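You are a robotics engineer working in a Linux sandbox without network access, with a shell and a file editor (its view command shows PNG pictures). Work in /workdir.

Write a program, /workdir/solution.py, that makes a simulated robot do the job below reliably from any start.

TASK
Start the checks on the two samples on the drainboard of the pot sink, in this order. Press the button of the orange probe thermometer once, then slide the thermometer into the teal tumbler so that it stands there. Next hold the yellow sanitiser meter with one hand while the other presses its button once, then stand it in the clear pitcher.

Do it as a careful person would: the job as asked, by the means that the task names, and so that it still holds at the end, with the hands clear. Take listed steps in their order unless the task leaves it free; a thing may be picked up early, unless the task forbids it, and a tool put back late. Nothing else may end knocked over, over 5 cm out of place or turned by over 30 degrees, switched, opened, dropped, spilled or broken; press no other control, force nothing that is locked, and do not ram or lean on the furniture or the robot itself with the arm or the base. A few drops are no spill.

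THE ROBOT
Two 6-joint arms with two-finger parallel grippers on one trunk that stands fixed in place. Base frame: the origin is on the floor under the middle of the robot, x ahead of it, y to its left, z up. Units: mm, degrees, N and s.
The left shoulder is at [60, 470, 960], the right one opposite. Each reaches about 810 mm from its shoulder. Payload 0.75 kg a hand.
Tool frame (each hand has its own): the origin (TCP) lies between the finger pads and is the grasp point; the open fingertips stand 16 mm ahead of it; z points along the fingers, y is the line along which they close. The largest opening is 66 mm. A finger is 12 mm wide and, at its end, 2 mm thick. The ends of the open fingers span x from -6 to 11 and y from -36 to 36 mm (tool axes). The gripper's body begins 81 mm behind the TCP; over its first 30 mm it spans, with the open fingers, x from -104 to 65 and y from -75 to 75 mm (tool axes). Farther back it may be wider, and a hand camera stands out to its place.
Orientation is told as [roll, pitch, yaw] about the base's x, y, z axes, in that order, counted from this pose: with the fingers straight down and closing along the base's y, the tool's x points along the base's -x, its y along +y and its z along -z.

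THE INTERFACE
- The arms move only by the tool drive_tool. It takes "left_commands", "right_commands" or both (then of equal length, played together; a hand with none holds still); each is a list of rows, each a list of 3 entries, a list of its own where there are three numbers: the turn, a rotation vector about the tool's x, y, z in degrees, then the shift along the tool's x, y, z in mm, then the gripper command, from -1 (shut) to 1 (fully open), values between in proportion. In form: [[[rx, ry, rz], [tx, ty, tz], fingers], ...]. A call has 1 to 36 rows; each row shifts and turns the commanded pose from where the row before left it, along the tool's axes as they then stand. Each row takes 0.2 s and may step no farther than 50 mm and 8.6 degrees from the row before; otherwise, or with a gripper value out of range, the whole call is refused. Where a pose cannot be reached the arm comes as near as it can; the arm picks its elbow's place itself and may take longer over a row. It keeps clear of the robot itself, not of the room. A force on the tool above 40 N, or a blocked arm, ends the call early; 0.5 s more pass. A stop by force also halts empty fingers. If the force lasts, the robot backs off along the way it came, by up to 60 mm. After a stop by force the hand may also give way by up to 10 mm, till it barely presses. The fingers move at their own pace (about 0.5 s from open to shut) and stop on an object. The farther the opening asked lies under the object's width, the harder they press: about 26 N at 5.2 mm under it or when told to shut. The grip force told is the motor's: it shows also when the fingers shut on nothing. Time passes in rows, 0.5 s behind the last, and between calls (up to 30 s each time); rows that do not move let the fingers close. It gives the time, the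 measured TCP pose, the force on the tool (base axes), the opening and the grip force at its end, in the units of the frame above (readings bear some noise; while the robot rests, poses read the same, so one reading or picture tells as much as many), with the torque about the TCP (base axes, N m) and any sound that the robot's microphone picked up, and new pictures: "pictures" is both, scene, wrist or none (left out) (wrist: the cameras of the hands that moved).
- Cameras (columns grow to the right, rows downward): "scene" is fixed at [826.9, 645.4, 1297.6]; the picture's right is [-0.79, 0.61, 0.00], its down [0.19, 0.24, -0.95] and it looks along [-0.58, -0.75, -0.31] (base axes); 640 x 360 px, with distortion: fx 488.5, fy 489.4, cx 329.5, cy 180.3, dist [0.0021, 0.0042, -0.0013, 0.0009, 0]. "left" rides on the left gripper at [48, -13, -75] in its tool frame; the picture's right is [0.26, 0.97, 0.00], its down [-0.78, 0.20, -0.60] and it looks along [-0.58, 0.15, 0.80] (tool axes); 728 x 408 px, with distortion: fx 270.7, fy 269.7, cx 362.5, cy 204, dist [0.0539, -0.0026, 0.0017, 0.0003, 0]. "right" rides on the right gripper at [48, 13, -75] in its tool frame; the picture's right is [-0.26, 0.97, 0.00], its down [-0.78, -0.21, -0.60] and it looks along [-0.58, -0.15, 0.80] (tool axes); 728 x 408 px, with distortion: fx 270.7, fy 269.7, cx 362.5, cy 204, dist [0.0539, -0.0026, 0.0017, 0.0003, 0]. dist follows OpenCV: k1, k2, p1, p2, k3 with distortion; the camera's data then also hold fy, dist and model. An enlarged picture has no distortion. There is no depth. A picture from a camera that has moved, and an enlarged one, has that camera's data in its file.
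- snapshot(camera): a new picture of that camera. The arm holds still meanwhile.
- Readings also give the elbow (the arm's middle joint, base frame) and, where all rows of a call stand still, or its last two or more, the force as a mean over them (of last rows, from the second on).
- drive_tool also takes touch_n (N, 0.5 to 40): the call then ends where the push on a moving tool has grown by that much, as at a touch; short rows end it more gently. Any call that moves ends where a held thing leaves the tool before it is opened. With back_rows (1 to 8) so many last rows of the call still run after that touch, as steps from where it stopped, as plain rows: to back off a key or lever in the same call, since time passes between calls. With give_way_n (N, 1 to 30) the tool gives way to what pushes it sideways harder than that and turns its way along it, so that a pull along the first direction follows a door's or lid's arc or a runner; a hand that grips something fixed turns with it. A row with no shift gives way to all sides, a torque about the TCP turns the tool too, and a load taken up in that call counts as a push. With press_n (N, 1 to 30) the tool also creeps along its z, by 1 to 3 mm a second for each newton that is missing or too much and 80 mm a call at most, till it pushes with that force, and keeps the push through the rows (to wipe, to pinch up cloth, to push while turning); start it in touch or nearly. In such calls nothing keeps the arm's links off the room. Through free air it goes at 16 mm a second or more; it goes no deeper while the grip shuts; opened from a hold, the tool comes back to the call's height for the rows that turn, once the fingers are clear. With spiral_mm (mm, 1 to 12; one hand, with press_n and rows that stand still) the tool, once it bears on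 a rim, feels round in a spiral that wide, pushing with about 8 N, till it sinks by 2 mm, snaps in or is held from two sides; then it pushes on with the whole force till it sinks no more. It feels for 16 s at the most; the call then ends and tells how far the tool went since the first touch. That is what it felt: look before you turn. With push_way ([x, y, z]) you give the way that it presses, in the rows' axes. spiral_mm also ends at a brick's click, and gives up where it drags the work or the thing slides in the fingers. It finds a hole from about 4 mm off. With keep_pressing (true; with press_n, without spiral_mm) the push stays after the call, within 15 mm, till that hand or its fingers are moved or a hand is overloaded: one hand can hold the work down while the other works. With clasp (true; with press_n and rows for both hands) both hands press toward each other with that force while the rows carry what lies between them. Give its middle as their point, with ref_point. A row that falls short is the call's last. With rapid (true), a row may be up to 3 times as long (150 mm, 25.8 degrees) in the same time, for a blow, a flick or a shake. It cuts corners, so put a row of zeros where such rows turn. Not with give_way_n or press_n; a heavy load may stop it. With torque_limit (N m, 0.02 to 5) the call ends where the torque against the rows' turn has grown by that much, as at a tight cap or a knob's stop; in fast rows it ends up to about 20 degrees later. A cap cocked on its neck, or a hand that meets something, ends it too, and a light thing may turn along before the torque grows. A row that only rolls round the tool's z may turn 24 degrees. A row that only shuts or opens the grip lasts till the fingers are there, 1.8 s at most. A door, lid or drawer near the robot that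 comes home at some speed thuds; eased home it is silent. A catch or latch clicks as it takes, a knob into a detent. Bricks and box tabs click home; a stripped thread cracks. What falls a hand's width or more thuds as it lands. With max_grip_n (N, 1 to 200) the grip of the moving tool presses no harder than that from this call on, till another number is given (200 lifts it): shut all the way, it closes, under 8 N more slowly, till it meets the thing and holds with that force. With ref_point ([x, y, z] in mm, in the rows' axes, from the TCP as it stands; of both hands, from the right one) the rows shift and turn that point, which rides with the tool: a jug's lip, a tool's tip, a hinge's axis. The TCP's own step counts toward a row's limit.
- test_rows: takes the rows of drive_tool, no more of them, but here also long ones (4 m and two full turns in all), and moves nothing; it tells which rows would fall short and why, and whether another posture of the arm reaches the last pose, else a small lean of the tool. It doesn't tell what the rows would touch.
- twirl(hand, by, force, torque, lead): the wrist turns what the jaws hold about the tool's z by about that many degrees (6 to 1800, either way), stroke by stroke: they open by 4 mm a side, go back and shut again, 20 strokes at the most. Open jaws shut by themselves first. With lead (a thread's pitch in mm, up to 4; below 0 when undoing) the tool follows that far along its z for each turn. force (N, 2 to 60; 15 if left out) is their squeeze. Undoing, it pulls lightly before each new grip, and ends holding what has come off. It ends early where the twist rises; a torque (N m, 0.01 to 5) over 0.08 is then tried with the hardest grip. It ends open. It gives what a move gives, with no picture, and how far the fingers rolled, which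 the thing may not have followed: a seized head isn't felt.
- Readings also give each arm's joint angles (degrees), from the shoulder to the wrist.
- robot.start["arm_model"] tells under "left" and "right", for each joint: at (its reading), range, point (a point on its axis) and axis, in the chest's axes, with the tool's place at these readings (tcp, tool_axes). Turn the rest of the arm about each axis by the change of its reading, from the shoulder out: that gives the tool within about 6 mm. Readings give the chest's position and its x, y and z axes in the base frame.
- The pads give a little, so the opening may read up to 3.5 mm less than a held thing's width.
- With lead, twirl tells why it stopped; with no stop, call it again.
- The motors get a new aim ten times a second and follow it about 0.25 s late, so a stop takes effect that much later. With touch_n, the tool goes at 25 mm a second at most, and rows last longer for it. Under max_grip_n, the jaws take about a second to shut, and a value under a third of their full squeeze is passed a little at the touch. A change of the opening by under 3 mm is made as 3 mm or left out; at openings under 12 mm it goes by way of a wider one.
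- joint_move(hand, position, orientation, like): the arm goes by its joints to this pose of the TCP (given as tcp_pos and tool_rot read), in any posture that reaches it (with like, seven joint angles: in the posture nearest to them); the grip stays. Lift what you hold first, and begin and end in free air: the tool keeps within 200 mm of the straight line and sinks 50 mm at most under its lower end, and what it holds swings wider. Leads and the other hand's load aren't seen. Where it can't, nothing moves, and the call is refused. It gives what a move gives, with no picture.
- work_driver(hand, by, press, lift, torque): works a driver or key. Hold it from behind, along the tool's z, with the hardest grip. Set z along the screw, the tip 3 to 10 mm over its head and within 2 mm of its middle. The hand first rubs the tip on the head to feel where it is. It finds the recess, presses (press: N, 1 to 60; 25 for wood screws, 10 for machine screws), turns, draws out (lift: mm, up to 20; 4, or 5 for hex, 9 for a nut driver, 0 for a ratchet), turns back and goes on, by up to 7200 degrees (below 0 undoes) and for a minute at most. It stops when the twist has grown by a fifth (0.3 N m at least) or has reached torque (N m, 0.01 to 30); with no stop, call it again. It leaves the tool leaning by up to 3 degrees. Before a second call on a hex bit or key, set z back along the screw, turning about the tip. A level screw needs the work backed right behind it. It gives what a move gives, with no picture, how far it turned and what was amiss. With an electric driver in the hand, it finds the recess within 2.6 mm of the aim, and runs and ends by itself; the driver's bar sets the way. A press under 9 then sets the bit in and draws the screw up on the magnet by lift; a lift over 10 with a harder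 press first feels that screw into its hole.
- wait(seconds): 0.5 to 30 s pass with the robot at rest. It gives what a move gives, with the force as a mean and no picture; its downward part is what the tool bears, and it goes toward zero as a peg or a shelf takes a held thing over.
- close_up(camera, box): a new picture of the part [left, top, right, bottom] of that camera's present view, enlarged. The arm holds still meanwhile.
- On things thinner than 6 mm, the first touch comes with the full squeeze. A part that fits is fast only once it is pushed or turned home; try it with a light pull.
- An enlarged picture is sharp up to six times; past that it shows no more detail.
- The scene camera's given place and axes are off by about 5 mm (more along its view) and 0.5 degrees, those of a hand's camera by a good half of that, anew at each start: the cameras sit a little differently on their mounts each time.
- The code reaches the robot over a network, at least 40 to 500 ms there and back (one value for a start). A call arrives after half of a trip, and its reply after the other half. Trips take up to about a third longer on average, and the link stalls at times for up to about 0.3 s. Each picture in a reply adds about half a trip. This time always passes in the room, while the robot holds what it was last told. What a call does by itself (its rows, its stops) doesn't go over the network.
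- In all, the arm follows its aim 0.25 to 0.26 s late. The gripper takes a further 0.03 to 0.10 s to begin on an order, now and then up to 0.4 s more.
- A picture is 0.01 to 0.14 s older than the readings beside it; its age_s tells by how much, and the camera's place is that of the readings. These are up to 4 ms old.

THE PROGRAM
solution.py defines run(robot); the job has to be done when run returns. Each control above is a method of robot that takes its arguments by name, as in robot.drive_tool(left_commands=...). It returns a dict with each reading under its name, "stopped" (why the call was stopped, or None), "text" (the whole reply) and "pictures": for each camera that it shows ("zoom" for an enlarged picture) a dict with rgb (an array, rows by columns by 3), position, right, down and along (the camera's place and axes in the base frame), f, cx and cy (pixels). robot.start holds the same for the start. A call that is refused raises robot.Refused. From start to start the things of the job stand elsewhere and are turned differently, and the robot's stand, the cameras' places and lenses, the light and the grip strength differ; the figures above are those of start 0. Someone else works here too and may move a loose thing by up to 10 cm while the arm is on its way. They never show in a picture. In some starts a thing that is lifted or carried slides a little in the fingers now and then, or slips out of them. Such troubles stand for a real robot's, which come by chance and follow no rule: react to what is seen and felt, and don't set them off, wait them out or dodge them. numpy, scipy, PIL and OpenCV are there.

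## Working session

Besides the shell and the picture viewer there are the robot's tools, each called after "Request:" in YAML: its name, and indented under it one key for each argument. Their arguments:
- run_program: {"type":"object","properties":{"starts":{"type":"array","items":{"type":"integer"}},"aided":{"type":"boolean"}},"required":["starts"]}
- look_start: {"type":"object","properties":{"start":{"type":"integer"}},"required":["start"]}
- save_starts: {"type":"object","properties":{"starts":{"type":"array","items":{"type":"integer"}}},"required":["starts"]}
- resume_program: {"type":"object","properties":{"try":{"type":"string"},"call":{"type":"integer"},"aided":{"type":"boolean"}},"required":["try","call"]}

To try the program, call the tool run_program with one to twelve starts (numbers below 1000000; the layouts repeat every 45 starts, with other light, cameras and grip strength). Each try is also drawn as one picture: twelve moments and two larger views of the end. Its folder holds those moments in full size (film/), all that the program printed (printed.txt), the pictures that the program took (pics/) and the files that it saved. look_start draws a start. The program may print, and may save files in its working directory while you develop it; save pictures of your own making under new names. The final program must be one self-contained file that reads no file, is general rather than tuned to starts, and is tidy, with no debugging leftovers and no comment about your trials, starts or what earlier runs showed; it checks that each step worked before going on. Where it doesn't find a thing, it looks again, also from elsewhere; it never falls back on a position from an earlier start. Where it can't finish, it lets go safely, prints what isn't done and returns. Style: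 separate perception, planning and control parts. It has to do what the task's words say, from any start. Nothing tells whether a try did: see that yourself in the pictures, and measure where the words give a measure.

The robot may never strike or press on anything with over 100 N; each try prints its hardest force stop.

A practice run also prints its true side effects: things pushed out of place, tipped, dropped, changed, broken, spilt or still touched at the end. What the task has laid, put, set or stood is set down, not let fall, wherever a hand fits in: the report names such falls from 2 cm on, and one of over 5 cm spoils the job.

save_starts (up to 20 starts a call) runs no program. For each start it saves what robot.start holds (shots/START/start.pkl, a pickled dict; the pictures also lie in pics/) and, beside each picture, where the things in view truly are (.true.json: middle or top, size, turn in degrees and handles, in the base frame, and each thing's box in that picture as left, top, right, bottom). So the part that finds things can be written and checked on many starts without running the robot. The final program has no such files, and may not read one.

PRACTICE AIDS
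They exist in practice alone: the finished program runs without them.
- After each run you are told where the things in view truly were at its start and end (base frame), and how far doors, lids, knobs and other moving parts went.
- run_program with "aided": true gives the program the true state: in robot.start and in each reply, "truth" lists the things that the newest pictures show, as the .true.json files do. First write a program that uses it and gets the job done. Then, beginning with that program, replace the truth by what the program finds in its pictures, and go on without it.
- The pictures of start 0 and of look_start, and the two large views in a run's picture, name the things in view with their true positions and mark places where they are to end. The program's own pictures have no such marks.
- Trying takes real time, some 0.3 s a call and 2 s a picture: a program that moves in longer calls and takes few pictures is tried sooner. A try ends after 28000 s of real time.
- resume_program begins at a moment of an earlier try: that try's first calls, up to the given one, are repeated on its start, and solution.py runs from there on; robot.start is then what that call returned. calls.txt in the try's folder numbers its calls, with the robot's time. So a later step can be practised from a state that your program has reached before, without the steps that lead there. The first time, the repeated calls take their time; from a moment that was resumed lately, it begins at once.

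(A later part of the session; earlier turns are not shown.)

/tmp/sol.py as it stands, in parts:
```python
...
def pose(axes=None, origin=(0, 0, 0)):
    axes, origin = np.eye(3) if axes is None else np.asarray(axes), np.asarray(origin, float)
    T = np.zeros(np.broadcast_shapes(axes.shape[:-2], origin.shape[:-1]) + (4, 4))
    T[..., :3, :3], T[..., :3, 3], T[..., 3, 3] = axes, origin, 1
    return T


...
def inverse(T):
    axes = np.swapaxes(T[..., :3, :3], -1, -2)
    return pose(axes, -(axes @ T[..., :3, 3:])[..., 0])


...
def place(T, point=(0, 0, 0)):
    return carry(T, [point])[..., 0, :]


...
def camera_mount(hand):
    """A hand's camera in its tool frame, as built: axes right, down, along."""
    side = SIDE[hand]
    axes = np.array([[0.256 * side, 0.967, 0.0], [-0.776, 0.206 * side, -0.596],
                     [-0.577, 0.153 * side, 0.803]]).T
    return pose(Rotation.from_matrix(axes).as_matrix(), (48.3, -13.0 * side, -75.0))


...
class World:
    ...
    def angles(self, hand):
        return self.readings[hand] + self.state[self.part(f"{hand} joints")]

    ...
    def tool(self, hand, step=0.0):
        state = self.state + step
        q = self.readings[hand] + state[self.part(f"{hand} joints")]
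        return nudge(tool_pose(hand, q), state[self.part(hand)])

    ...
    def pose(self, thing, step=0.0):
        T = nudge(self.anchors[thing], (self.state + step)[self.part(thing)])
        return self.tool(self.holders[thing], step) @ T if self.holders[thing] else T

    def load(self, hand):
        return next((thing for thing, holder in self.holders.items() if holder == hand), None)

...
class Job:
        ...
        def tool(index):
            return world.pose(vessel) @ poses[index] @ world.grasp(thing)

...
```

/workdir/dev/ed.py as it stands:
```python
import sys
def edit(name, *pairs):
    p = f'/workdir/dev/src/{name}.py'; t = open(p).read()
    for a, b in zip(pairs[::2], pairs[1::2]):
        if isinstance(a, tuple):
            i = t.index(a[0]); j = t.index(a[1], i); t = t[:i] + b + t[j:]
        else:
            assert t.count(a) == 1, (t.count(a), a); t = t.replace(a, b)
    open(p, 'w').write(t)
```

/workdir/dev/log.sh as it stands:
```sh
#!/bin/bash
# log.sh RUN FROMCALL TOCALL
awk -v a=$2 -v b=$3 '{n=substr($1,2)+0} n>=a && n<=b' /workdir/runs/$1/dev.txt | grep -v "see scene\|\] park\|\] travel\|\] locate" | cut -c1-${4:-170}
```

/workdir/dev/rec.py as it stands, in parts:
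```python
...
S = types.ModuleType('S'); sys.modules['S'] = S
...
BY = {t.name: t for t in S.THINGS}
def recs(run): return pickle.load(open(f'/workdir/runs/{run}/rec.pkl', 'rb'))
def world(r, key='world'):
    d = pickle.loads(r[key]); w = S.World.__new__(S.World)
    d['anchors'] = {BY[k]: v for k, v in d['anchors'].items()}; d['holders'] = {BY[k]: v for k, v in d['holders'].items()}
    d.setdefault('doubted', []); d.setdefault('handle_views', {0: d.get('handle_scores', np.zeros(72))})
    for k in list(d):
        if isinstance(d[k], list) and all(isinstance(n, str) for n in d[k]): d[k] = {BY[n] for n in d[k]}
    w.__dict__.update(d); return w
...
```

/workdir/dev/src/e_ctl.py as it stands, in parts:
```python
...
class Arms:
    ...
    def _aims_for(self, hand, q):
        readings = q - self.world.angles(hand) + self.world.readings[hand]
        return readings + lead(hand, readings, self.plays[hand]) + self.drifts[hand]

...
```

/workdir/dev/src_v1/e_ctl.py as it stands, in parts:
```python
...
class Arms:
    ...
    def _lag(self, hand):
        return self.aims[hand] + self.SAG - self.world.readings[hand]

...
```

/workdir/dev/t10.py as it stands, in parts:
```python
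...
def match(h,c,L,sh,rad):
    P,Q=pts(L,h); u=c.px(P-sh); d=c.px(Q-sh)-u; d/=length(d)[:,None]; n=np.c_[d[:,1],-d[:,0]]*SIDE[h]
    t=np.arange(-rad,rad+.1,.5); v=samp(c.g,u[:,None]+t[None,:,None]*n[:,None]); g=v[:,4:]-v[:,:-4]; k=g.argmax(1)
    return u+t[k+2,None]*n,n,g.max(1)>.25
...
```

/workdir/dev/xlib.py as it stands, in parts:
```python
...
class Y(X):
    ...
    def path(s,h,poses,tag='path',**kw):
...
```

```bash
cd /workdir/dev; cp -r src src_v6; cat > /tmp/e.py <<'EOF'
from ed import edit
edit('e_ctl',
"""    def _drive(self, hand, aims):
""",
"""    def _lag(self, hand):
        \"\"\"How much farther the aims lie from the joints than expected.\"\"\"
        return self.aims[hand] - self._aims_for(hand, self.world.angles(hand))

    def _check_aims(self, hand):
        \"\"\"In free air a great lag means that the robot's own command lies elsewhere.\"\"\"
        if abs(self._lag(hand) + self.drifts[hand]).max() > self.MOST_DRIFT + 1:
            self.drifts[hand] = np.zeros(6)
            self.aims[hand] = self._aims_for(hand, self.world.angles(hand))

    def _drive(self, hand, aims):
""",
"""        q, aims = self.world.angles(hand), []
        for goal in path:
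""",
"""        if eased:
            self._check_aims(hand)
        q, aims = self.world.angles(hand), []
        for goal in path:
""",
"""        behind = self.aims[hand] - self._aims_for(hand, self.world.angles(hand))
        if eased and abs(behind + self.drifts[hand]).max() > self.MOST_DRIFT + 1:
            # In free air so great a lag means that the robot's own command lies elsewhere.
            self.drifts[hand] = np.zeros(6)
            self.aims[hand] = self._aims_for(hand, self.world.angles(hand))
        else:
            self.drifts[hand] = np.clip(self.drifts[hand] + 0.6 * behind, -self.MOST_DRIFT, self.MOST_DRIFT)
        if abs(behind).max() > 8:
""",
"""        falls_short = abs(self._lag(hand)).max() > 8
        if eased:
            self._check_aims(hand)
        drift = self.drifts[hand] + 0.6 * self._lag(hand)
        self.drifts[hand] = drift.clip(-self.MOST_DRIFT, self.MOST_DRIFT)
        if falls_short:
""")
EOF
PYTHONPATH=. python3 /tmp/e.py; ./build.sh debug; awk 'length>110' src/*.py | head; sed -n 60,92p src/e_ctl.py
```

```text
2257 solution.py
                self.aims[hand] = self.world.readings[hand]
                self.plays[hand], self.drifts[hand] = np.array([0.0, 1, 0, 0, 0, 0]), np.zeros(6)
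                raise Trouble(f"the {hand} arm stopped: {stop}", None if "left the tool" in stop else hand)

    def follow(self, hand, path, pace=1.0, eased=False):
        """Pass through these joint angles; at a pace of 1 a row is 25 mm or 5 degrees long. A
        move through free air is eased in and out."""
        if eased:
            self._check_aims(hand)
        q, aims = self.world.angles(hand), []
        for goal in path:
            way, play = np.sign(goal - q), self.plays[hand]
            moves = (way == play) | (abs(goal - q) > self.LEAST_REVERSAL)
            goal, self.plays[hand] = np.where(moves, goal, q), np.where(moves, way, play)
            poses = tool_pose(hand, np.linspace(q, goal, 11))
            speeds = (length(np.diff(place(poses), axis=0)).max() * 10 / 25, abs(goal - q).max() / 6,
                      max(length(offset(a, b)[3:]) for a, b in zip(poses, poses[1:])) * 10 / 5)
            share = np.linspace(0, 1, int(max(speeds) / pace * (1.4 if eased else 1)) + 2)
            share -= eased * 0.6 * np.sin(2 * np.pi * share) / (2 * np.pi)
            takes_up_play = (self.plays[hand] != play)[1:3].any() or not aims
            aims.extend(self._aims_for(hand, q + np.outer(share, goal - q))[0 if takes_up_play else 1:])
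            q = goal
        catch_up = np.linspace(self.aims[hand], aims[0], int(abs(aims[0] - self.aims[hand]).sum() / 4) + 2)
        self._drive(hand, np.r_[catch_up[1:-1], aims])
        falls_short = abs(self._lag(hand)).max() > 8
        if eased:
            self._check_aims(hand)
        drift = self.drifts[hand] + 0.6 * self._lag(hand)
        self.drifts[hand] = drift.clip(-self.MOST_DRIFT, self.MOST_DRIFT)
        if falls_short:
            raise Trouble(f"the {hand} arm falls short", hand)

    def glide(self, hand, *tools, pace=0.5):
```

Request:
run_program:
  starts: [237,238,239,240,241,242,243,244,245,246,247,249]
  aided: true

```text
start 237: the program ran to its end; ended at 494 s after 194 calls; force stops 0; side effects: none; picture: runs/047_start237/film.png
truly, at the start (base frame, mm): probe thermometer on key middle [567.0, 58.0, 922.0], slid to -0.0 (shut 0.0, open 4.0); probe thermometer middle [510.0, 131.0, 904.0], turned -142.0 degrees; teal cup top [338.0, 231.0, 897.0], turned -29.0 degrees; sanitiser meter middle [363.0, 22.0, 904.0], turned -3.0 degrees; sanitiser meter on key middle [368.0, 118.0, 922.0], slid to -0.0 (shut 0.0, open 4.0); tumbler middle [338.0, 231.0, 956.0], turned -29.0 degrees; pitcher middle [365.0, -180.0, 977.0], turned 0.0 degrees
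truly, at the end (base frame, mm): probe thermometer on key middle [338.0, 207.0, 1103.0], slid to -0.0 (shut 0.0, open 4.0); probe thermometer middle [338.0, 218.0, 1009.0], turned -171.0 degrees; teal cup top [338.0, 231.0, 897.0], turned -29.0 degrees; sanitiser meter middle [335.0, -168.0, 1004.0], turned -15.0 degrees; sanitiser meter on key middle [345.0, -137.0, 1097.0], slid to -0.0 (shut 0.0, open 4.0); tumbler middle [338.0, 231.0, 956.0], turned -29.0 degrees; pitcher middle [365.0, -180.0, 977.0], turned 0.0 degrees
truly, parts that move: probe thermometer on key slides from 0 (shut) to 4 (open) mm: -0 at the start, -0 to 4 on the way, -0 at the end; sanitiser meter on key slides from 0 (shut) to 4 (open) mm: -0 at the start, -0 to 2.7 on the way, -0 at the end
Trouble: the right hand does not see the meter

start 238: the program ran to its end; ended at 336 s after 161 calls; force stops 0; side effects: none; picture: runs/047_start238/film.png
truly, at the start (base frame, mm): probe thermometer on key middle [577.0, -82.0, 922.0], slid to -0.0 (shut 0.0, open 4.0); probe thermometer middle [529.0, -3.0, 904.0], turned -149.0 degrees; teal cup top [429.0, 228.0, 897.0], turned 20.0 degrees; sanitiser meter middle [402.0, 8.0, 904.0], turned 178.0 degrees; sanitiser meter on key middle [399.0, -88.0, 922.0], slid to -0.0 (shut 0.0, open 4.0); pitcher middle [399.0, -207.0, 977.0], turned 180.0 degrees; tumbler middle [429.0, 228.0, 956.0], turned 20.0 degrees
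truly, at the end (base frame, mm): probe thermometer on key middle [427.0, 206.0, 1103.0], slid to -0.0 (shut 0.0, open 4.0); probe thermometer middle [428.0, 215.0, 1009.0], turned 176.0 degrees; teal cup top [429.0, 228.0, 897.0], turned 20.0 degrees; sanitiser meter middle [434.0, -195.0, 1004.0], turned -13.0 degrees; sanitiser meter on key middle [442.0, -164.0, 1097.0], slid to -0.0 (shut 0.0, open 4.0); pitcher middle [399.0, -207.0, 977.0], turned 180.0 degrees; tumbler middle [429.0, 228.0, 956.0], turned 20.0 degrees
truly, parts that move: probe thermometer on key slides from 0 (shut) to 4 (open) mm: -0 at the start, -0 to 4 on the way, -0 at the end; sanitiser meter on key slides from 0 (shut) to 4 (open) mm: -0 at the start, -0 to 4 on the way, -0 at the end

start 239: the program ran to its end; ended at 399 s after 194 calls; force stops 0; side effects: none; picture: runs/047_start239/film.png
truly, at the start (base frame, mm): probe thermometer on key middle [568.0, -53.0, 922.0], slid to -0.0 (shut 0.0, open 4.0); probe thermometer middle [596.0, -141.0, 904.0], turned 18.0 degrees; teal cup top [472.0, 140.0, 897.0], turned -117.0 degrees; sanitiser meter middle [337.0, -17.0, 904.0], turned -16.0 degrees; sanitiser meter on key middle [364.0, 76.0, 922.0], slid to -0.0 (shut 0.0, open 4.0); tumbler middle [472.0, 140.0, 956.0], turned -117.0 degrees; pitcher middle [364.0, -290.0, 977.0], turned 148.0 degrees
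truly, at the end (base frame, mm): probe thermometer on key middle [494.0, 140.0, 1103.0], slid to -0.0 (shut 0.0, open 4.0); probe thermometer middle [484.0, 139.0, 1009.0], turned -92.0 degrees; teal cup top [472.0, 140.0, 897.0], turned -116.0 degrees; sanitiser meter middle [394.0, -295.0, 1004.0], turned -15.0 degrees; sanitiser meter on key middle [403.0, -264.0, 1097.0], slid to -0.0 (shut 0.0, open 4.0); pitcher sink top [391.0, -307.0, 897.0], turned 148.0 degrees; pitcher middle [364.0, -290.0, 977.0], turned 148.0 degrees; tumbler middle [472.0, 140.0, 956.0], turned -116.0 degrees
truly, parts that move: probe thermometer on key slides from 0 (shut) to 4 (open) mm: -0 at the start, -0 to 4 on the way, -0 at the end; sanitiser meter on key slides from 0 (shut) to 4 (open) mm: -0 at the start, -0 to 2.6 on the way, -0 at the end
Trouble: the thermometer's button did not click
Trouble: the thermometer did not follow the right hand
Trouble: no hand gets at the thermometer
Trouble: the thermometer did not follow the right hand

start 240: the program ran to its end; ended at 295 s after 147 calls; force stops 0; side effects: none; picture: runs/047_start240/film.png
truly, at the start (base frame, mm): probe thermometer on key middle [575.0, 200.0, 922.0], slid to -0.0 (shut 0.0, open 4.0); probe thermometer middle [566.0, 107.0, 904.0], turned -5.0 degrees; teal cup top [308.0, 120.0, 897.0], turned 88.0 degrees; sanitiser meter middle [380.0, 73.0, 904.0], turned 180.0 degrees; sanitiser meter on key middle [380.0, -23.0, 922.0], slid to -0.0 (shut 0.0, open 4.0); pitcher middle [412.0, -148.0, 977.0], turned 0.0 degrees; tumbler middle [308.0, 120.0, 956.0], turned 88.0 degrees
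truly, at the end (base frame, mm): probe thermometer on key middle [332.0, 121.0, 1102.0], slid to -0.0 (shut 0.0, open 4.0); probe thermometer middle [321.0, 121.0, 1009.0], turned -88.0 degrees; teal cup top [308.0, 120.0, 897.0], turned 88.0 degrees; sanitiser meter middle [369.0, -151.0, 1004.0], turned -86.0 degrees; sanitiser meter on key middle [305.0, -155.0, 1079.0], slid to -0.0 (shut 0.0, open 4.0); pitcher middle [412.0, -148.0, 977.0], turned 0.0 degrees; tumbler middle [308.0, 120.0, 956.0], turned 88.0 degrees
truly, parts that move: probe thermometer on key slides from 0 (shut) to 4 (open) mm: -0 at the start, -0 to 4 on the way, -0 at the end; sanitiser meter on key slides from 0 (shut) to 4 (open) mm: -0 at the start, -0 to 3.2 on the way, -0 at the end

start 241: the program ran to its end; ended at 287 s after 144 calls; force stops 0; side effects: none; picture: runs/047_start241/film.png
truly, at the start (base frame, mm): probe thermometer on key middle [461.0, 166.0, 922.0], slid to -0.0 (shut 0.0, open 4.0); probe thermometer middle [482.0, 76.0, 904.0], turned 13.0 degrees; teal cup top [457.0, 277.0, 897.0], turned -164.0 degrees; sanitiser meter middle [361.0, 118.0, 904.0], turned 179.0 degrees; sanitiser meter on key middle [360.0, 22.0, 922.0], slid to -0.0 (shut 0.0, open 4.0); pitcher middle [407.0, -188.0, 977.0], turned 169.0 degrees; tumbler middle [457.0, 277.0, 956.0], turned -164.0 degrees
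truly, at the end (base frame, mm): probe thermometer on key middle [475.0, 293.0, 1103.0], slid to -0.0 (shut 0.0, open 4.0); probe thermometer middle [466.0, 286.0, 1009.0], turned -37.0 degrees; sanitiser meter middle [443.0, -183.0, 1004.0], turned -31.0 degrees; sanitiser meter on key middle [459.0, -154.0, 1097.0], slid to -0.0 (shut 0.0, open 4.0); tumbler middle [457.0, 277.0, 956.0], turned -164.0 degrees; pitcher middle [407.0, -188.0, 977.0], turned 169.0 degrees
truly, parts that move: probe thermometer on key slides from 0 (shut) to 4 (open) mm: -0 at the start, -0 to 2.6 on the way, -0 at the end; sanitiser meter on key slides from 0 (shut) to 4 (open) mm: -0 at the start, -0 to 2.4 on the way, -0 at the end

start 242: the program ran to its end; ended at 359 s after 164 calls; force stops 0; side effects: none; picture: runs/047_start242/film.png
truly, at the start (base frame, mm): probe thermometer on key middle [462.0, 302.0, 922.0], slid to -0.0 (shut 0.0, open 4.0); probe thermometer middle [460.0, 210.0, 904.0], turned -2.0 degrees; sanitiser meter middle [380.0, 118.0, 904.0], turned 180.0 degrees; sanitiser meter on key middle [380.0, 21.0, 922.0], slid to -0.0 (shut 0.0, open 4.0); tumbler middle [370.0, 276.0, 956.0], turned -90.0 degrees; pitcher middle [357.0, -153.0, 977.0], turned 67.0 degrees
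truly, at the end (base frame, mm): probe thermometer on key middle [392.0, 287.0, 1103.0], slid to -0.0 (shut 0.0, open 4.0); probe thermometer middle [381.0, 283.0, 1009.0], turned -53.0 degrees; teal cup top [370.0, 276.0, 897.0], turned -90.0 degrees; sanitiser meter middle [357.0, -184.0, 1004.0], turned -94.0 degrees; sanitiser meter on key middle [389.0, -187.0, 1097.0], slid to -0.0 (shut 0.0, open 4.0); tumbler middle [370.0, 276.0, 956.0], turned -90.0 degrees; pitcher middle [357.0, -152.0, 977.0], turned 67.0 degrees
truly, parts that move: probe thermometer on key slides from 0 (shut) to 4 (open) mm: -0 at the start, -0 to 3.6 on the way, -0 at the end; sanitiser meter on key slides from 0 (shut) to 4 (open) mm: -0 at the start, -0 to 3.4 on the way, -0 at the end

start 243: the program ran to its end; ended at 398 s after 175 calls; force stops 0; side effects: none; picture: runs/047_start243/film.png
truly, at the start (base frame, mm): probe thermometer on key middle [697.0, 239.0, 922.0], slid to -0.0 (shut 0.0, open 4.0); probe thermometer middle [633.0, 172.0, 904.0], turned -44.0 degrees; teal cup top [356.0, 272.0, 897.0], turned -171.0 degrees; sanitiser meter middle [460.0, 191.0, 904.0], turned 180.0 degrees; sanitiser meter on key middle [460.0, 95.0, 922.0], slid to -0.0 (shut 0.0, open 4.0); pitcher sink top [391.0, -20.0, 897.0], turned -85.0 degrees; tumbler middle [356.0, 272.0, 956.0], turned -171.0 degrees; pitcher middle [394.0, -52.0, 977.0], turned -85.0 degrees
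truly, at the end (base frame, mm): probe thermometer middle [368.0, 278.0, 1009.0], turned -73.0 degrees; teal cup top [356.0, 272.0, 897.0], turned -171.0 degrees; sanitiser meter middle [379.0, -24.0, 1004.0], turned 107.0 degrees; sanitiser meter on key middle [349.0, -34.0, 1097.0], slid to -0.0 (shut 0.0, open 4.0); tumbler middle [356.0, 272.0, 956.0], turned -171.0 degrees; pitcher middle [394.0, -52.0, 977.0], turned -85.0 degrees
truly, parts that move: probe thermometer on key slides from 0 (shut) to 4 (open) mm: -0 at the start, -0 to 4 on the way, -0 at the end; sanitiser meter on key slides from 0 (shut) to 4 (open) mm: -0 at the start, -0 to 3.3 on the way, -0 at the end

start 244: the program ran to its end; ended at 590 s after 242 calls; force stops 0; side effects: none; picture: runs/047_start244/film.png
truly, at the start (base frame, mm): probe thermometer on key middle [574.0, 133.0, 922.0], slid to -0.0 (shut 0.0, open 4.0); probe thermometer middle [538.0, 48.0, 904.0], turned -23.0 degrees; teal cup top [484.0, 248.0, 897.0], turned 130.0 degrees; sanitiser meter middle [430.0, 52.0, 904.0], turned 180.0 degrees; sanitiser meter on key middle [430.0, -45.0, 922.0], slid to -0.0 (shut 0.0, open 4.0); pitcher sink top [445.0, -166.0, 897.0], turned 2.0 degrees; pitcher middle [477.0, -165.0, 977.0], turned 2.0 degrees; tumbler middle [484.0, 248.0, 956.0], turned 130.0 degrees
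truly, at the end (base frame, mm): probe thermometer on key middle [506.0, 259.0, 1102.0], slid to -0.0 (shut 0.0, open 4.0); probe thermometer middle [496.0, 253.0, 1009.0], turned -57.0 degrees; teal cup top [484.0, 248.0, 897.0], turned 130.0 degrees; sanitiser meter middle [456.0, -168.0, 1004.0], turned -93.0 degrees; sanitiser meter on key middle [489.0, -169.0, 1097.0], slid to -0.0 (shut 0.0, open 4.0); tumbler middle [484.0, 248.0, 956.0], turned 130.0 degrees; pitcher middle [477.0, -165.0, 977.0], turned 2.0 degrees
truly, parts that move: probe thermometer on key slides from 0 (shut) to 4 (open) mm: -0 at the start, -0 to 2.9 on the way, -0 at the end; sanitiser meter on key slides from 0 (shut) to 4 (open) mm: -0 at the start, -0 to 4 on the way, -0 at the end
Trouble: the thermometer is not where it was
Trouble: the thermometer did not follow the left hand
Trouble: the thermometer did not follow the left hand
Trouble: the left hand does not see the thermometer
Trouble: the thermometer did not follow the left hand
Trouble: the thermometer did not follow the left hand
Trouble: the thermometer did not follow the left hand
Trouble: the meter is not where it was

start 245: the program ran to its end; ended at 284 s after 148 calls; force stops 0; side effects: none; picture: runs/047_start245/film.png
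truly, at the start (base frame, mm): probe thermometer on key middle [615.0, 239.0, 922.0], slid to -0.0 (shut 0.0, open 4.0); probe thermometer middle [595.0, 149.0, 904.0], turned -12.0 degrees; teal cup top [443.0, 279.0, 897.0], turned 80.0 degrees; sanitiser meter middle [399.0, 91.0, 904.0], turned 180.0 degrees; sanitiser meter on key middle [399.0, -5.0, 922.0], slid to -0.0 (shut 0.0, open 4.0); pitcher middle [415.0, -178.0, 977.0], turned 18.0 degrees; tumbler middle [443.0, 279.0, 956.0], turned 80.0 degrees
truly, at the end (base frame, mm): probe thermometer on key middle [458.0, 299.0, 1103.0], slid to -0.0 (shut 0.0, open 4.0); probe thermometer middle [451.0, 289.0, 1009.0], turned -47.0 degrees; teal cup top [443.0, 279.0, 897.0], turned 80.0 degrees; sanitiser meter middle [387.0, -177.0, 1004.0], turned -13.0 degrees; sanitiser meter on key middle [395.0, -146.0, 1097.0], slid to -0.0 (shut 0.0, open 4.0); pitcher middle [415.0, -178.0, 977.0], turned 18.0 degrees; tumbler middle [443.0, 279.0, 956.0], turned 80.0 degrees
truly, parts that move: probe thermometer on key slides from 0 (shut) to 4 (open) mm: -0 at the start, -0 to 3.6 on the way, -0 at the end; sanitiser meter on key slides from 0 (shut) to 4 (open) mm: -0 at the start, -0 to 2.7 on the way, -0 at the end
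Trouble: the thermometer's button did not click

start 246: the program ran to its end; ended at 408 s after 187 calls; force stops 0; side effects: none; picture: runs/047_start246/film.png
truly, at the start (base frame, mm): probe thermometer on key middle [574.0, -161.0, 922.0], slid to -0.0 (shut 0.0, open 4.0); probe thermometer middle [599.0, -72.0, 904.0], turned 164.0 degrees; teal cup top [423.0, 146.0, 897.0], turned -89.0 degrees; sanitiser meter middle [460.0, -68.0, 904.0], turned 156.0 degrees; sanitiser meter on key middle [421.0, -157.0, 922.0], slid to -0.0 (shut 0.0, open 4.0); pitcher sink top [380.0, -329.0, 897.0], turned 0.0 degrees; pitcher middle [412.0, -329.0, 977.0], turned 0.0 degrees; tumbler middle [423.0, 146.0, 956.0], turned -89.0 degrees
truly, at the end (base frame, mm): probe thermometer middle [420.0, 133.0, 1009.0], turned 175.0 degrees; teal cup top [423.0, 146.0, 897.0], turned -89.0 degrees; sanitiser meter middle [385.0, -319.0, 1004.0], turned -27.0 degrees; sanitiser meter on key middle [399.0, -290.0, 1097.0], slid to -0.0 (shut 0.0, open 4.0); pitcher middle [412.0, -329.0, 977.0], turned 0.0 degrees; tumbler middle [423.0, 146.0, 956.0], turned -89.0 degrees
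truly, parts that move: probe thermometer on key slides from 0 (shut) to 4 (open) mm: -0 at the start, -0 to 3.5 on the way, -0 at the end; sanitiser meter on key slides from 0 (shut) to 4 (open) mm: -0 at the start, -0 to 4 on the way, -0 at the end

start 247: the program ran to its end; ended at 341 s after 163 calls; force stops 0; side effects: none; picture: runs/047_start247/film.png
truly, at the start (base frame, mm): probe thermometer on key middle [510.0, 91.0, 922.0], slid to -0.0 (shut 0.0, open 4.0); probe thermometer middle [504.0, 183.0, 904.0], turned -176.0 degrees; sanitiser meter middle [430.0, 62.0, 904.0], turned 180.0 degrees; sanitiser meter on key middle [430.0, -35.0, 922.0], slid to -0.0 (shut 0.0, open 4.0); pitcher sink top [547.0, -117.0, 897.0], turned -14.0 degrees; tumbler middle [395.0, 276.0, 956.0], turned 130.0 degrees; pitcher middle [578.0, -125.0, 977.0], turned -14.0 degrees
truly, at the end (base frame, mm): probe thermometer on key middle [395.0, 252.0, 1102.0], slid to -0.0 (shut 0.0, open 4.0); probe thermometer middle [395.0, 263.0, 1009.0], turned 177.0 degrees; sanitiser meter middle [556.0, -111.0, 1004.0], turned -47.0 degrees; sanitiser meter on key middle [579.0, -88.0, 1097.0], slid to -0.0 (shut 0.0, open 4.0); tumbler middle [395.0, 276.0, 956.0], turned 130.0 degrees; pitcher middle [578.0, -125.0, 977.0], turned -14.0 degrees
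truly, parts that move: probe thermometer on key slides from 0 (shut) to 4 (open) mm: -0 at the start, -0 to 3.4 on the way, -0 at the end; sanitiser meter on key slides from 0 (shut) to 4 (open) mm: -0 at the start, -0 to 2.7 on the way, -0 at the end
Trouble: the thermometer's button did not click

start 249: the program ran to its end; ended at 382 s after 156 calls; force stops 0; side effects: none; picture: runs/047_start249/film.png
truly, at the start (base frame, mm): probe thermometer on key middle [475.0, -129.0, 922.0], slid to -0.0 (shut 0.0, open 4.0); probe thermometer middle [567.0, -122.0, 904.0], turned 95.0 degrees; teal cup top [430.0, 239.0, 897.0], turned -154.0 degrees; sanitiser meter middle [409.0, 27.0, 904.0], turned -95.0 degrees; sanitiser meter on key middle [505.0, 18.0, 922.0], slid to -0.0 (shut 0.0, open 4.0); pitcher middle [412.0, -245.0, 977.0], turned 0.0 degrees; tumbler middle [430.0, 239.0, 956.0], turned -154.0 degrees
truly, at the end (base frame, mm): probe thermometer on key middle [437.0, 216.0, 1102.0], slid to -0.0 (shut 0.0, open 4.0); probe thermometer middle [433.0, 226.0, 1009.0], turned -159.0 degrees; teal cup top [430.0, 239.0, 897.0], turned -154.0 degrees; sanitiser meter middle [383.0, -233.0, 1004.0], turned -16.0 degrees; sanitiser meter on key middle [392.0, -202.0, 1097.0], slid to -0.0 (shut 0.0, open 4.0); pitcher middle [412.0, -245.0, 977.0], turned 0.0 degrees; tumbler middle [430.0, 239.0, 956.0], turned -154.0 degrees
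truly, parts that move: probe thermometer on key slides from 0 (shut) to 4 (open) mm: -0 at the start, -0 to 2.4 on the way, -0 at the end; sanitiser meter on key slides from 0 (shut) to 4 (open) mm: -0 at the start, -0 to 4 on the way, -0 at the end
```

```bash
cd /workdir/dev; for r in 047_start239 047_start245 047_start247; do echo == $r; n=$(grep -m1 "did not click" ../runs/$r/dev.txt | sed 's/^\[\([0-9]*\).*/\1/'); ./log.sh $r 12 $((n+5)) 150 | grep -v "see .* \(meter\|pitcher\|tumbler\)" | tail -32; done
```

```text
== 047_start239
[12 15]   see right thermometer True  (q0.82 d[ 10 -15 -10   2   0   2] ok) err [-1.  -2.7 -0. ] [-1.3 -3.  -0. ]
[14 15] press thermometer
[14 15]   choose right 1.3 tip[36.9 -2.9 26.3] b-25 s13 w70 B
[14 15]   choose right 1.3 tip[36.9 -2.9 26.3] b-25 s13 w70 B
[15 26]   drive r 2 [ 288.  -350.1 1207.9] q [ 16 -27  90  16  97 -35] F 9 w 2.2   
[16 32]   drive r 26 [ 541.6  -77.3 1018.4] q [36 28 67 12 46  1] F 18 w 2.2   
[17 32]   see right thermometer True  (q0.92 d[-9 -5  5  3  0 -1] ok) err [4.8 0.5 0. ] [ 4.7  0.3 -0. ]
[18 33]   drive r 2 [ 548.3  -81.3 1024.2] q [36 29 65 12 47  2] F 21 w 2.2   
[18 33]   settled 1.5 [-0.1  1.3  0.4 -0.2 -0.1  0.3]
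[19 35]   drive r 7 [552.3 -77.5 976.2] q [36 32 69 14 40  0] F 7 w 2.2   
[19 35]   settled 1.5 [ 1.1  0.9  0.   0.   0.4 -0.1]
[20 35]   see right thermometer True  (q0.84 d[1 0 1 2 0 0] ok) err [6.4 1.2 0. ] [ 6.4  1.1 -0. ]
[21 37]   drive r 5 [571.2 -59.4 954.3] q [36 38 62 13 41  1] F 24 w 2.2   
[21 37]   settled 1.3 [-1.3  0.3 -0.2  0.1 -0.2  0. ]
[22 38]   drive r 2 [569.7 -59.8 945.4] q [36 38 63 14 40  0] F 6 w 2.2   
[23 39]   drive r 2 [572.5 -59.5 944.8] q [36 39 62 14 39  0] F 23 w 2.2   
[24 40]   drive r 2 [571.2 -60.5 938.4] q [36 39 63 14 39  0] F 6 w 2.2   
[25 41]   drive r 2 [570.3 -61.1 934.8] q [36 39 64 14 38  0] F 8 w 2.2   
[26 42]   drive r 2 [569.7 -59.1 932.8] q [36 39 64 15 38 -1] F 5 w 2.2   
[27 43]   drive r 2 [570.1 -59.7 929.9] q [36 39 65 14 37 -1] F 7 w 2.2   
[28 45]   drive r 6 [570.5 -61.1 961. ] q [36 38 62 13 41  1] F 9 w 2.2   
[29 48]   drive r 12 [ 550.9  -80.2 1027.7] q [36 29 63 12 48  2] F 8 w 2.2   
[29 48] TROUBLE the thermometer's button did not click
[29 48] next_step
[30 54]   drive r 26 [ 282.6 -349.9 1206.7] q [ 16 -26  90  16  99 -36] F 7 w 2.2   
[31 56]   drive r 2 [ 282.2 -350.  1206.8] q [ 16 -26  90  16  99 -36] F 6 w 65.5   
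[32 56] press thermometer
[32 56]   choose right 2.5 tip[ 35.4 -27.   -2.8] b-0 s-11 w70 A-90
[32 56]   choose right 2.5 tip[ 35.4 -27.   -2.8] b-0 s-11 w70 A-90
[33 59]   drive r 2 [ 282.1 -349.7 1206.9] q [ 16 -26  89  16  99 -36] F 5 w 1.1   
[34 66]   drive r 31 [ 577.6  -50.1 1015.6] q [ 43  34  64 -23  33  48] F 20 w 1.1   
== 047_start245
[12 15]   see right thermometer True  (q0.80 d[78 11 69  2 -8  1] ok) err [ 1.1  1.6 -0. ] [ 1.3  1.3 -0. ]
[14 15] press thermometer
[14 15]   choose left 0.7 tip[33.9 -3.8 25.3] b8 s10 w56 A
[14 15]   choose left 0.7 tip[33.9 -3.8 25.3] b8 s10 w56 A
[15 26]   drive l 2 [ 288.   349.6 1213.9] q [ 16 -27  89  15  97 -34] F 6 w 2.2   
[16 32]   drive l 23 [ 596.3  248.8 1030.7] q [ 21  25  65   5  60 -25] F 15 w 2.2   
[17 32]   see left thermometer True  (q0.95 d[3 2 3 2 0 0] ok) err [-0.4 -0.9 -0. ] [-0.1 -1.2 -0. ]
[17 32]   settled 6.0 [ 1.5 -0.8  5.8 -0.4  0.3  0.3]
[18 34]   drive l 7 [599.9 250.7 985.3] q [ 20  27  71   6  53 -26] F 6 w 2.2   
[19 35]   drive l 2 [600.5 247.7 984.9] q [ 21  27  71   6  53 -26] F 13 w 2.2   
[19 35]   settled 2.9 [ 1.  -0.5  2.7  0.1  0.1 -0.2]
[20 35]   see left thermometer True  (q0.94 d[0 1 1 2 0 0] ok) err [-0.2 -1.2 -0. ] [ 0.1 -1.6 -0. ]
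[21 37]   drive l 5 [614.9 239.6 958.2] q [ 21  32  69   6  50 -26] F 18 w 2.2   
[21 37]   settled 1.1 [-0.2 -1.1  0.2  0.  -0.1 -0.1]
[22 38]   drive l 2 [614.5 241.4 952.1] q [ 21  32  70   6  50 -26] F 7 w 2.2   
[23 39]   drive l 2 [615.4 240.7 948.4] q [ 21  32  70   7  49 -26] F 5 w 2.2   
[24 40]   drive l 2 [615.6 240.8 946. ] q [ 21  32  70   6  49 -26] F 5 w 2.2   
[25 41]   drive l 2 [615.1 240.1 944.1] q [ 21  32  70   6  49 -26] F 5 w 2.2   
[26 42]   drive l 2 [615.2 239.8 942.8] q [ 21  32  70   6  48 -26] F 6 w 2.2   
[27 43]   drive l 2 [614.7 241.4 937.1] q [ 21  32  71   6  47 -26] F 7 w 2.2   
[28 44]   drive l 2 [614.  240.3 935.4] q [ 21  32  72   7  47 -26] F 5 w 2.2   
[29 46]   drive l 6 [617.2 239.9 967. ] q [ 21  32  67   6  52 -26] F 8 w 2.2   
[30 49]   drive l 12 [ 595.1  250.5 1037.6] q [ 21  25  64   5  61 -25] F 8 w 2.2   
[30 49] TROUBLE the thermometer's button did not click
[30 49] next_step
[31 54]   drive l 23 [ 289.4  345.5 1213.1] q [ 15 -26  89  18  97 -34] F 12 w 2.2   
[32 56]   drive l 2 [ 288.   345.6 1212.7] q [ 15 -26  89  18  97 -33] F 11 w 65.7   
[33 56] press thermometer
[33 56]   choose left 0.7 tip[34.4 -1.9 23.5] b8 s-15 w39 B
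[33 56]   choose left 0.7 tip[34.4 -1.9 23.5] b8 s-15 w39 B
[34 58]   drive l 2 [ 287.8  345.5 1212.7] q [ 15 -26  89  18  97 -34] F 11 w 1.7   
[35 63]   drive l 23 [ 553.7  256.1 1040.1] q [19 30 52 12 87 41] F 22 w 1.7   
== 047_start247
[12 15]   see right thermometer True  (q0.74 d[ 18  43 -31   1  -4  -5] ok) err [ 2.  -1.6  0. ] [ 1.6 -1.3 -0. ]
[14 15] press thermometer
[14 15]   choose left 0.7 tip[38.4  2.  25.3] b-27 s-10 w-47 B
[14 15]   choose left 0.7 tip[38.4  2.  25.3] b-27 s-10 w-47 B
[15 28]   drive l 2 [ 288.5  350.  1208.4] q [ 16 -27  90  16  96 -34] F 7 w 1.7   
[16 34]   drive l 24 [ 496.7  107.5 1026.5] q [37 24 67  9 62 -6] F 22 w 1.7   
[17 34]   see left thermometer True  (q0.88 d[-6  1  4 -2  1  1] ok) err [3.6 0.6 0. ] [ 3.   0.8 -0. ]
[18 36]   drive l 2 [ 499.   109.2 1032.5] q [36 24 66 10 63 -6] F 24 w 1.7   
[18 36]   settled 1.4 [-0.3 -0.5  1.2  0.1  0.1 -0.2]
[19 38]   drive l 7 [501.  104.  986.9] q [37 26 72 10 56 -7] F 9 w 1.7   
[19 38]   settled 2.9 [-1.2 -2.3 -1.3  0.   0.3  0.3]
[20 38]   see left thermometer True  (q0.88 d[ 0 -1  1 -1  0  0] ok) err [4.2 0.6 0. ] [ 3.8  0.8 -0. ]
[21 40]   drive l 5 [512.   92.3 954.2] q [37 31 70 11 52 -7] F 20 w 1.7   
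[21 40]   settled 1.9 [ 0.7  1.6  0.6 -0.2  0.2 -0. ]
[22 41]   drive l 2 [511.4  90.2 949.6] q [37 31 71 11 51 -8] F 10 w 1.7   
[23 42]   drive l 2 [509.8  90.2 944. ] q [37 31 72 11 51 -8] F 10 w 1.7   
[24 44]   drive l 2 [510.1  90.4 941.4] q [37 31 72 11 50 -8] F 7 w 1.7   
[25 45]   drive l 2 [512.2  89.3 942.7] q [37 32 71 11 50 -8] F 23 w 1.7   
[26 46]   drive l 2 [509.4  90.6 933. ] q [37 32 73 11 49 -8] F 7 w 1.7   
[27 47]   drive l 2 [509.8  91.1 932.4] q [37 32 73 12 49 -9] F 6 w 1.7   
[28 49]   drive l 6 [513.   91.4 963.7] q [37 30 70 10 53 -7] F 9 w 1.7   
[29 52]   drive l 12 [ 498.3  109.2 1034.1] q [36 24 66 10 63 -6] F 9 w 1.7   
[29 52] TROUBLE the thermometer's button did not click
[29 52] next_step
[30 58]   drive l 24 [ 289.7  350.7 1208.1] q [ 17 -26  89  14  98 -37] F 16 w 1.7   
[31 59]   drive l 2 [ 289.5  351.2 1208.4] q [ 17 -26  89  14  98 -37] F 14 w 65.6   
[32 59] press thermometer
[32 59]   choose left 1.3 tip[36.9  2.9 26.3] b-25 s-13 w-70 B
[32 59]   choose left 1.3 tip[36.9  2.9 26.3] b-25 s-13 w-70 B
[33 62]   drive l 2 [ 288.5  351.9 1207.8] q [ 16 -26  89  14  98 -37] F 13 w 2.0   
[34 68]   drive l 26 [ 543.1   76.  1027.4] q [40 27 67 -3 44 19] F 17 w 2.0   
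```

```bash
cd /workdir/dev; grep -c "did not click" ../runs/0[34][0-9]_*/printed.txt | grep -v ":0" | sed 's/..\/runs\///' | tr '\n' ' '; echo; ls -d ../runs/0[34][0-9]_* | wc -l; cat rec.py; grep -n "click" ../runs/047_start245/dev.txt | cut -c1-200; ls ../runs/047_start245/pics | head -30 | tr '\n' ' '
```

```text
032_start101/printed.txt:1 032_start93/printed.txt:1 032_start99/printed.txt:1 033_start105/printed.txt:1 034_start119/printed.txt:1 035_start141/printed.txt:1 038_start181/printed.txt:1 047_start239/printed.txt:1 047_start245/printed.txt:1 047_start247/printed.txt:1 
153
"""helpers: load the current sources as module S, and recorded worlds"""
import glob, pickle, types, sys, numpy as np
np.set_printoptions(precision=1, suppress=True, linewidth=200)
S = types.ModuleType('S'); sys.modules['S'] = S
exec(compile(''.join(open(f).read() for f in sorted(glob.glob('/workdir/dev/src/[a-f]_*.py'))), 'S', 'exec'), S.__dict__)
BY = {t.name: t for t in S.THINGS}
def recs(run): return pickle.load(open(f'/workdir/runs/{run}/rec.pkl', 'rb'))
def world(r, key='world'):
    d = pickle.loads(r[key]); w = S.World.__new__(S.World)
    d['anchors'] = {BY[k]: v for k, v in d['anchors'].items()}; d['holders'] = {BY[k]: v for k, v in d['holders'].items()}
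    d.setdefault('doubted', []); d.setdefault('handle_views', {0: d.get('handle_scores', np.zeros(72))})
    for k in list(d):
        if isinstance(d[k], list) and all(isinstance(n, str) for n in d[k]): d[k] = {BY[n] for n in d[k]}
    w.__dict__.update(d); return w
import json
def start(s): return pickle.load(open(f'/workdir/shots/{s}/start.pkl', 'rb'))
def truth_poses(ts):
    T = {t['name']: t for t in ts}; o = {}
    for th, n, k in ((S.THERMOMETER, 'probe thermometer', 57.5), (S.METER, 'sanitiser meter', 61.5)):
        if n in T and n + ' on key' in T:
            d = np.subtract(T[n + ' on key']['centre'], T[n]['centre']); o[th] = S.shift(*T[n]['centre']) @ S.turn(2, np.degrees(np.arctan2(d[1], d[0]))) @ S.shift(k)
    if 'tumbler' in T: o[S.TUMBLER] = S.shift(*T['tumbler']['centre'][:2], S.BOARD_Z)
    if 'pitcher' in T: o[S.PITCHER] = S.shift(*T['pitcher']['centre'][:2], S.BOARD_Z) @ S.turn(2, T['pitcher']['yaw']) @ S.shift(-32)
    return o
def start_truth(s):
    o = truth_poses(sum((json.load(open(f'/workdir/shots/{s}/pics/000_{c}.true.json'))['things'] for c in ('scene', 'left', 'right')), []))
    o.setdefault(S.PITCHER, S.shift(380, -130, S.BOARD_Z)); return o
_D = {}
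def surveyed(s):
    """world, views by camera, true poses"""
    if not _D: _D.update(pickle.load(open('/workdir/dev/survey.pkl', 'rb')))
    d = _D[s]; w = world(d); vs = {c: S.View(p, w.camera(c)) for c, p in d['pics'].items()}
    vs['zoom'] = S.View(d['zoom'], w.camera('scene') @ d['aim'])
    for c in S.SIDE:
        for h in S.finger_hulls(66): vs[c].hide_hull(S.carry(w.tool(c), h))
    return w, vs, {BY[k]: T for k, T in d['truth'].items()}
67:[30 49] TROUBLE the thermometer's button did not click
95:[42 71]   drive l 2 [561.6 246.1 941.9] q [20 33 66 13 70 39] F 11 w 1.5 click  
208:[100 183]   drive r 2 [ 424.8   15.6 1002.4] q [ 47  25  78  31  38 -35] F 9 w 1.4 click  
000_left.json 000_left.png 000_right.json 000_right.png 000_scene.json 000_scene.png 003_scene.json 003_scene.png 008_scene.json 008_scene.png 009_zoom.json 009_zoom.png 010_zoom.json 010_zoom.png 011_zoom.json 011_zoom.png 012_zoom.json 012_zoom.png 013_left.json 013_left.png 014_right.json 014_right.png 015_scene.json 015_scene.png 016_scene.json 016_scene.png 020_left.json 020_left.png 023_left.json 023_left.png 
```

```bash
cd /workdir/dev; cat > t92.py <<'EOF'
from rec import *
import re, os
rows=[]
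for d in sorted(glob.glob('/workdir/runs/03[2-9]_*')+glob.glob('/workdir/runs/04*')):
    run=os.path.basename(d)
    if not os.path.exists(d+'/drv.pkl'): continue
    L=open(d+'/dev.txt').read().splitlines()
    ev=[]
    for i,l in enumerate(L):
        n=int(re.match(r'\[(\d+)',l).group(1)) if l.startswith('[') else None
        if 'drive' in l and 'click' in l and 'left the tool' not in l and re.search(r'w [0-3]\.\d',l): ev.append((n,True))
        if 'did not click' in l: ev.append((n-2,False))
    if not ev: continue
    try: R=recs(run); D={e['n']:e for e in pickle.load(open(d+'/drv.pkl','rb'))}
    except Exception as e: continue
    for n,ok in ev:
        if n not in D: continue
        e=D[n]; h=e['hand']
        rs=[r for r in R if r['n']<n and r['cam']==h]
        if not rs: continue
        r=rs[-1]; th=BY[r['thing']]
        if not isinstance(th,S.Instrument): continue
        w=world(r,'after'); T=w.pose(th); w.readings[h]=e['q1']
        G=S.inverse(T)@w.tool(h)
        low=S.FINGERTIP+np.tanh(-4*G[2,:3])*(4.5,2.5,0)
        p=S.place(G,low)-S.KEY_TOP
        tilt=np.degrees(np.arccos(-G[2,2]))
        rows.append((run,th.name,h,ok,n,p,tilt,G, w.mounts[h][:3,3]-S.camera_mount(h)[:3,3], S.place(T)))
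pickle.dump(rows,open('press.pkl','wb'))
for name in ('thermometer','meter'):
    P=np.array([r[5] for r in rows if r[1]==name and r[3]])
    print(name,len(P),'mean',P.mean(0),'sd',P.std(0),'pct z',np.percentile(P[:,2],[0,2,10,50,90,98,100]))
for r in rows:
    if not r[3]: print(r[0],r[1],r[2],r[4],r[5],round(r[6]),'mount',r[8],r[9])
EOF
python3 t92.py
```

```text
thermometer 137 mean [-0.2 -0.1 -2.8] sd [0.7 0.8 1.3] pct z [-5.2 -5.  -4.3 -2.9 -1.1  0.6  0.9]
meter 132 mean [-0.3  0.1 -2.3] sd [0.6 0.7 2.7] pct z [-7.7 -7.  -5.1 -2.2  0.3  1.7 15.3]
032_start101 thermometer left 33 [  0.4   0.8 -10.4] 30 mount [ 1.7  0.1 -0. ] [535.2  74.4 904. ]
032_start93 thermometer left 28 [  1.6   0.2 -10.1] 30 mount [ 1.1 -0.6 -2.1] [647.8 195.6 904. ]
032_start99 thermometer right 29 [ 0.1  1.1 -7.7] 30 mount [-3.3 -0.3  0. ] [ 561.7 -104.4  904. ]
033_start105 thermometer left 28 [ 0.8 -0.2 -8.7] 30 mount [0.5 2.  2.5] [572.6 160.  904. ]
034_start119 thermometer left 30 [ 0.4  0.1 -8.2] 30 mount [-4.5 -0.6  1.7] [506.7  49.7 904. ]
035_start141 thermometer left 27 [-0.5  0.4 -9.1] 15 mount [-0.6  2.4 -0.3] [498.9 191.6 904. ]
038_start181 thermometer left 28 [  0.4  -0.6 -11.3] 15 mount [-5.   1.   7.3] [530.2 210.6 904. ]
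047_start239 thermometer right 27 [  0.1   0.2 -11.3] 43 mount [ 1.4 -2.8 -0.2] [585.  -85.1 904. ]
047_start245 thermometer left 28 [ -0.4   1.  -10.1] 30 mount [-1.9 -0.3  2.4] [607.3 203.6 904. ]
047_start247 thermometer left 27 [ -0.3  -1.1 -10.6] 30 mount [ 4.5 -2.7 -4. ] [511.8 126.5 904. ]
```

```bash
cd /workdir/dev; cat > t93.py <<'EOF'
from rec import *
rows=pickle.load(open('press.pkl','rb'))
for r in rows:
    if r[3]: continue
    R=recs(r[0]); n=r[4]; out=[]
    for sel in ([x for x in R if x['n']<n][::-1],[x for x in R if x['n']>n]):
        for x in sel:
            T={t['name']:t for t in (x['truth'] or [])}
            if 'probe thermometer on key' in T and 'probe thermometer' in T:
                out.append((x['n'],np.array(T['probe thermometer on key']['centre']),np.array(T['probe thermometer']['centre']))); break
    print(r[0], *out[0], '->', *out[1]) if len(out)==2 else print(r[0],'?')
EOF
python3 t93.py
```

```text
032_start101 23 [510. 103. 922.] [559.  24. 904.] -> 38 [535.   9. 922.] [580. -72. 904.]
032_start93 19 [660. 226. 922.] [624. 141. 904.] -> 33 [657. 166. 922.] [621.  81. 904.]
032_start99 20 [ 593. -119.  922.] [509. -79. 904.] -> 35 [592. -27. 922.] [512.  21. 904.]
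033_start105 19 [575. 200. 922.] [566. 108. 904.] -> 33 [635. 146. 922.] [643.  54. 904.]
034_start119 20 [484.  19. 922.] [525. 103. 904.] -> 35 [507. -33. 922.] [557.  46. 904.]
035_start141 18 [484. 226. 922.] [525. 143. 904.] -> 32 [474. 176. 922.] [509.  90. 904.]
038_start181 19 [514. 250. 922.] [554. 166. 904.] -> 33 [521. 301. 922.] [568. 222. 904.]
047_start239 20 [568. -53. 922.] [ 596. -141.  904.] -> 32 [609. -21. 922.] [ 653. -102.  904.]
047_start245 20 [615. 239. 922.] [595. 149. 904.] -> 33 [558. 241. 922.] [511. 161. 904.]
047_start247 20 [510.  91. 922.] [504. 183. 904.] -> 32 [568.  56. 922.] [582. 147. 904.]
```

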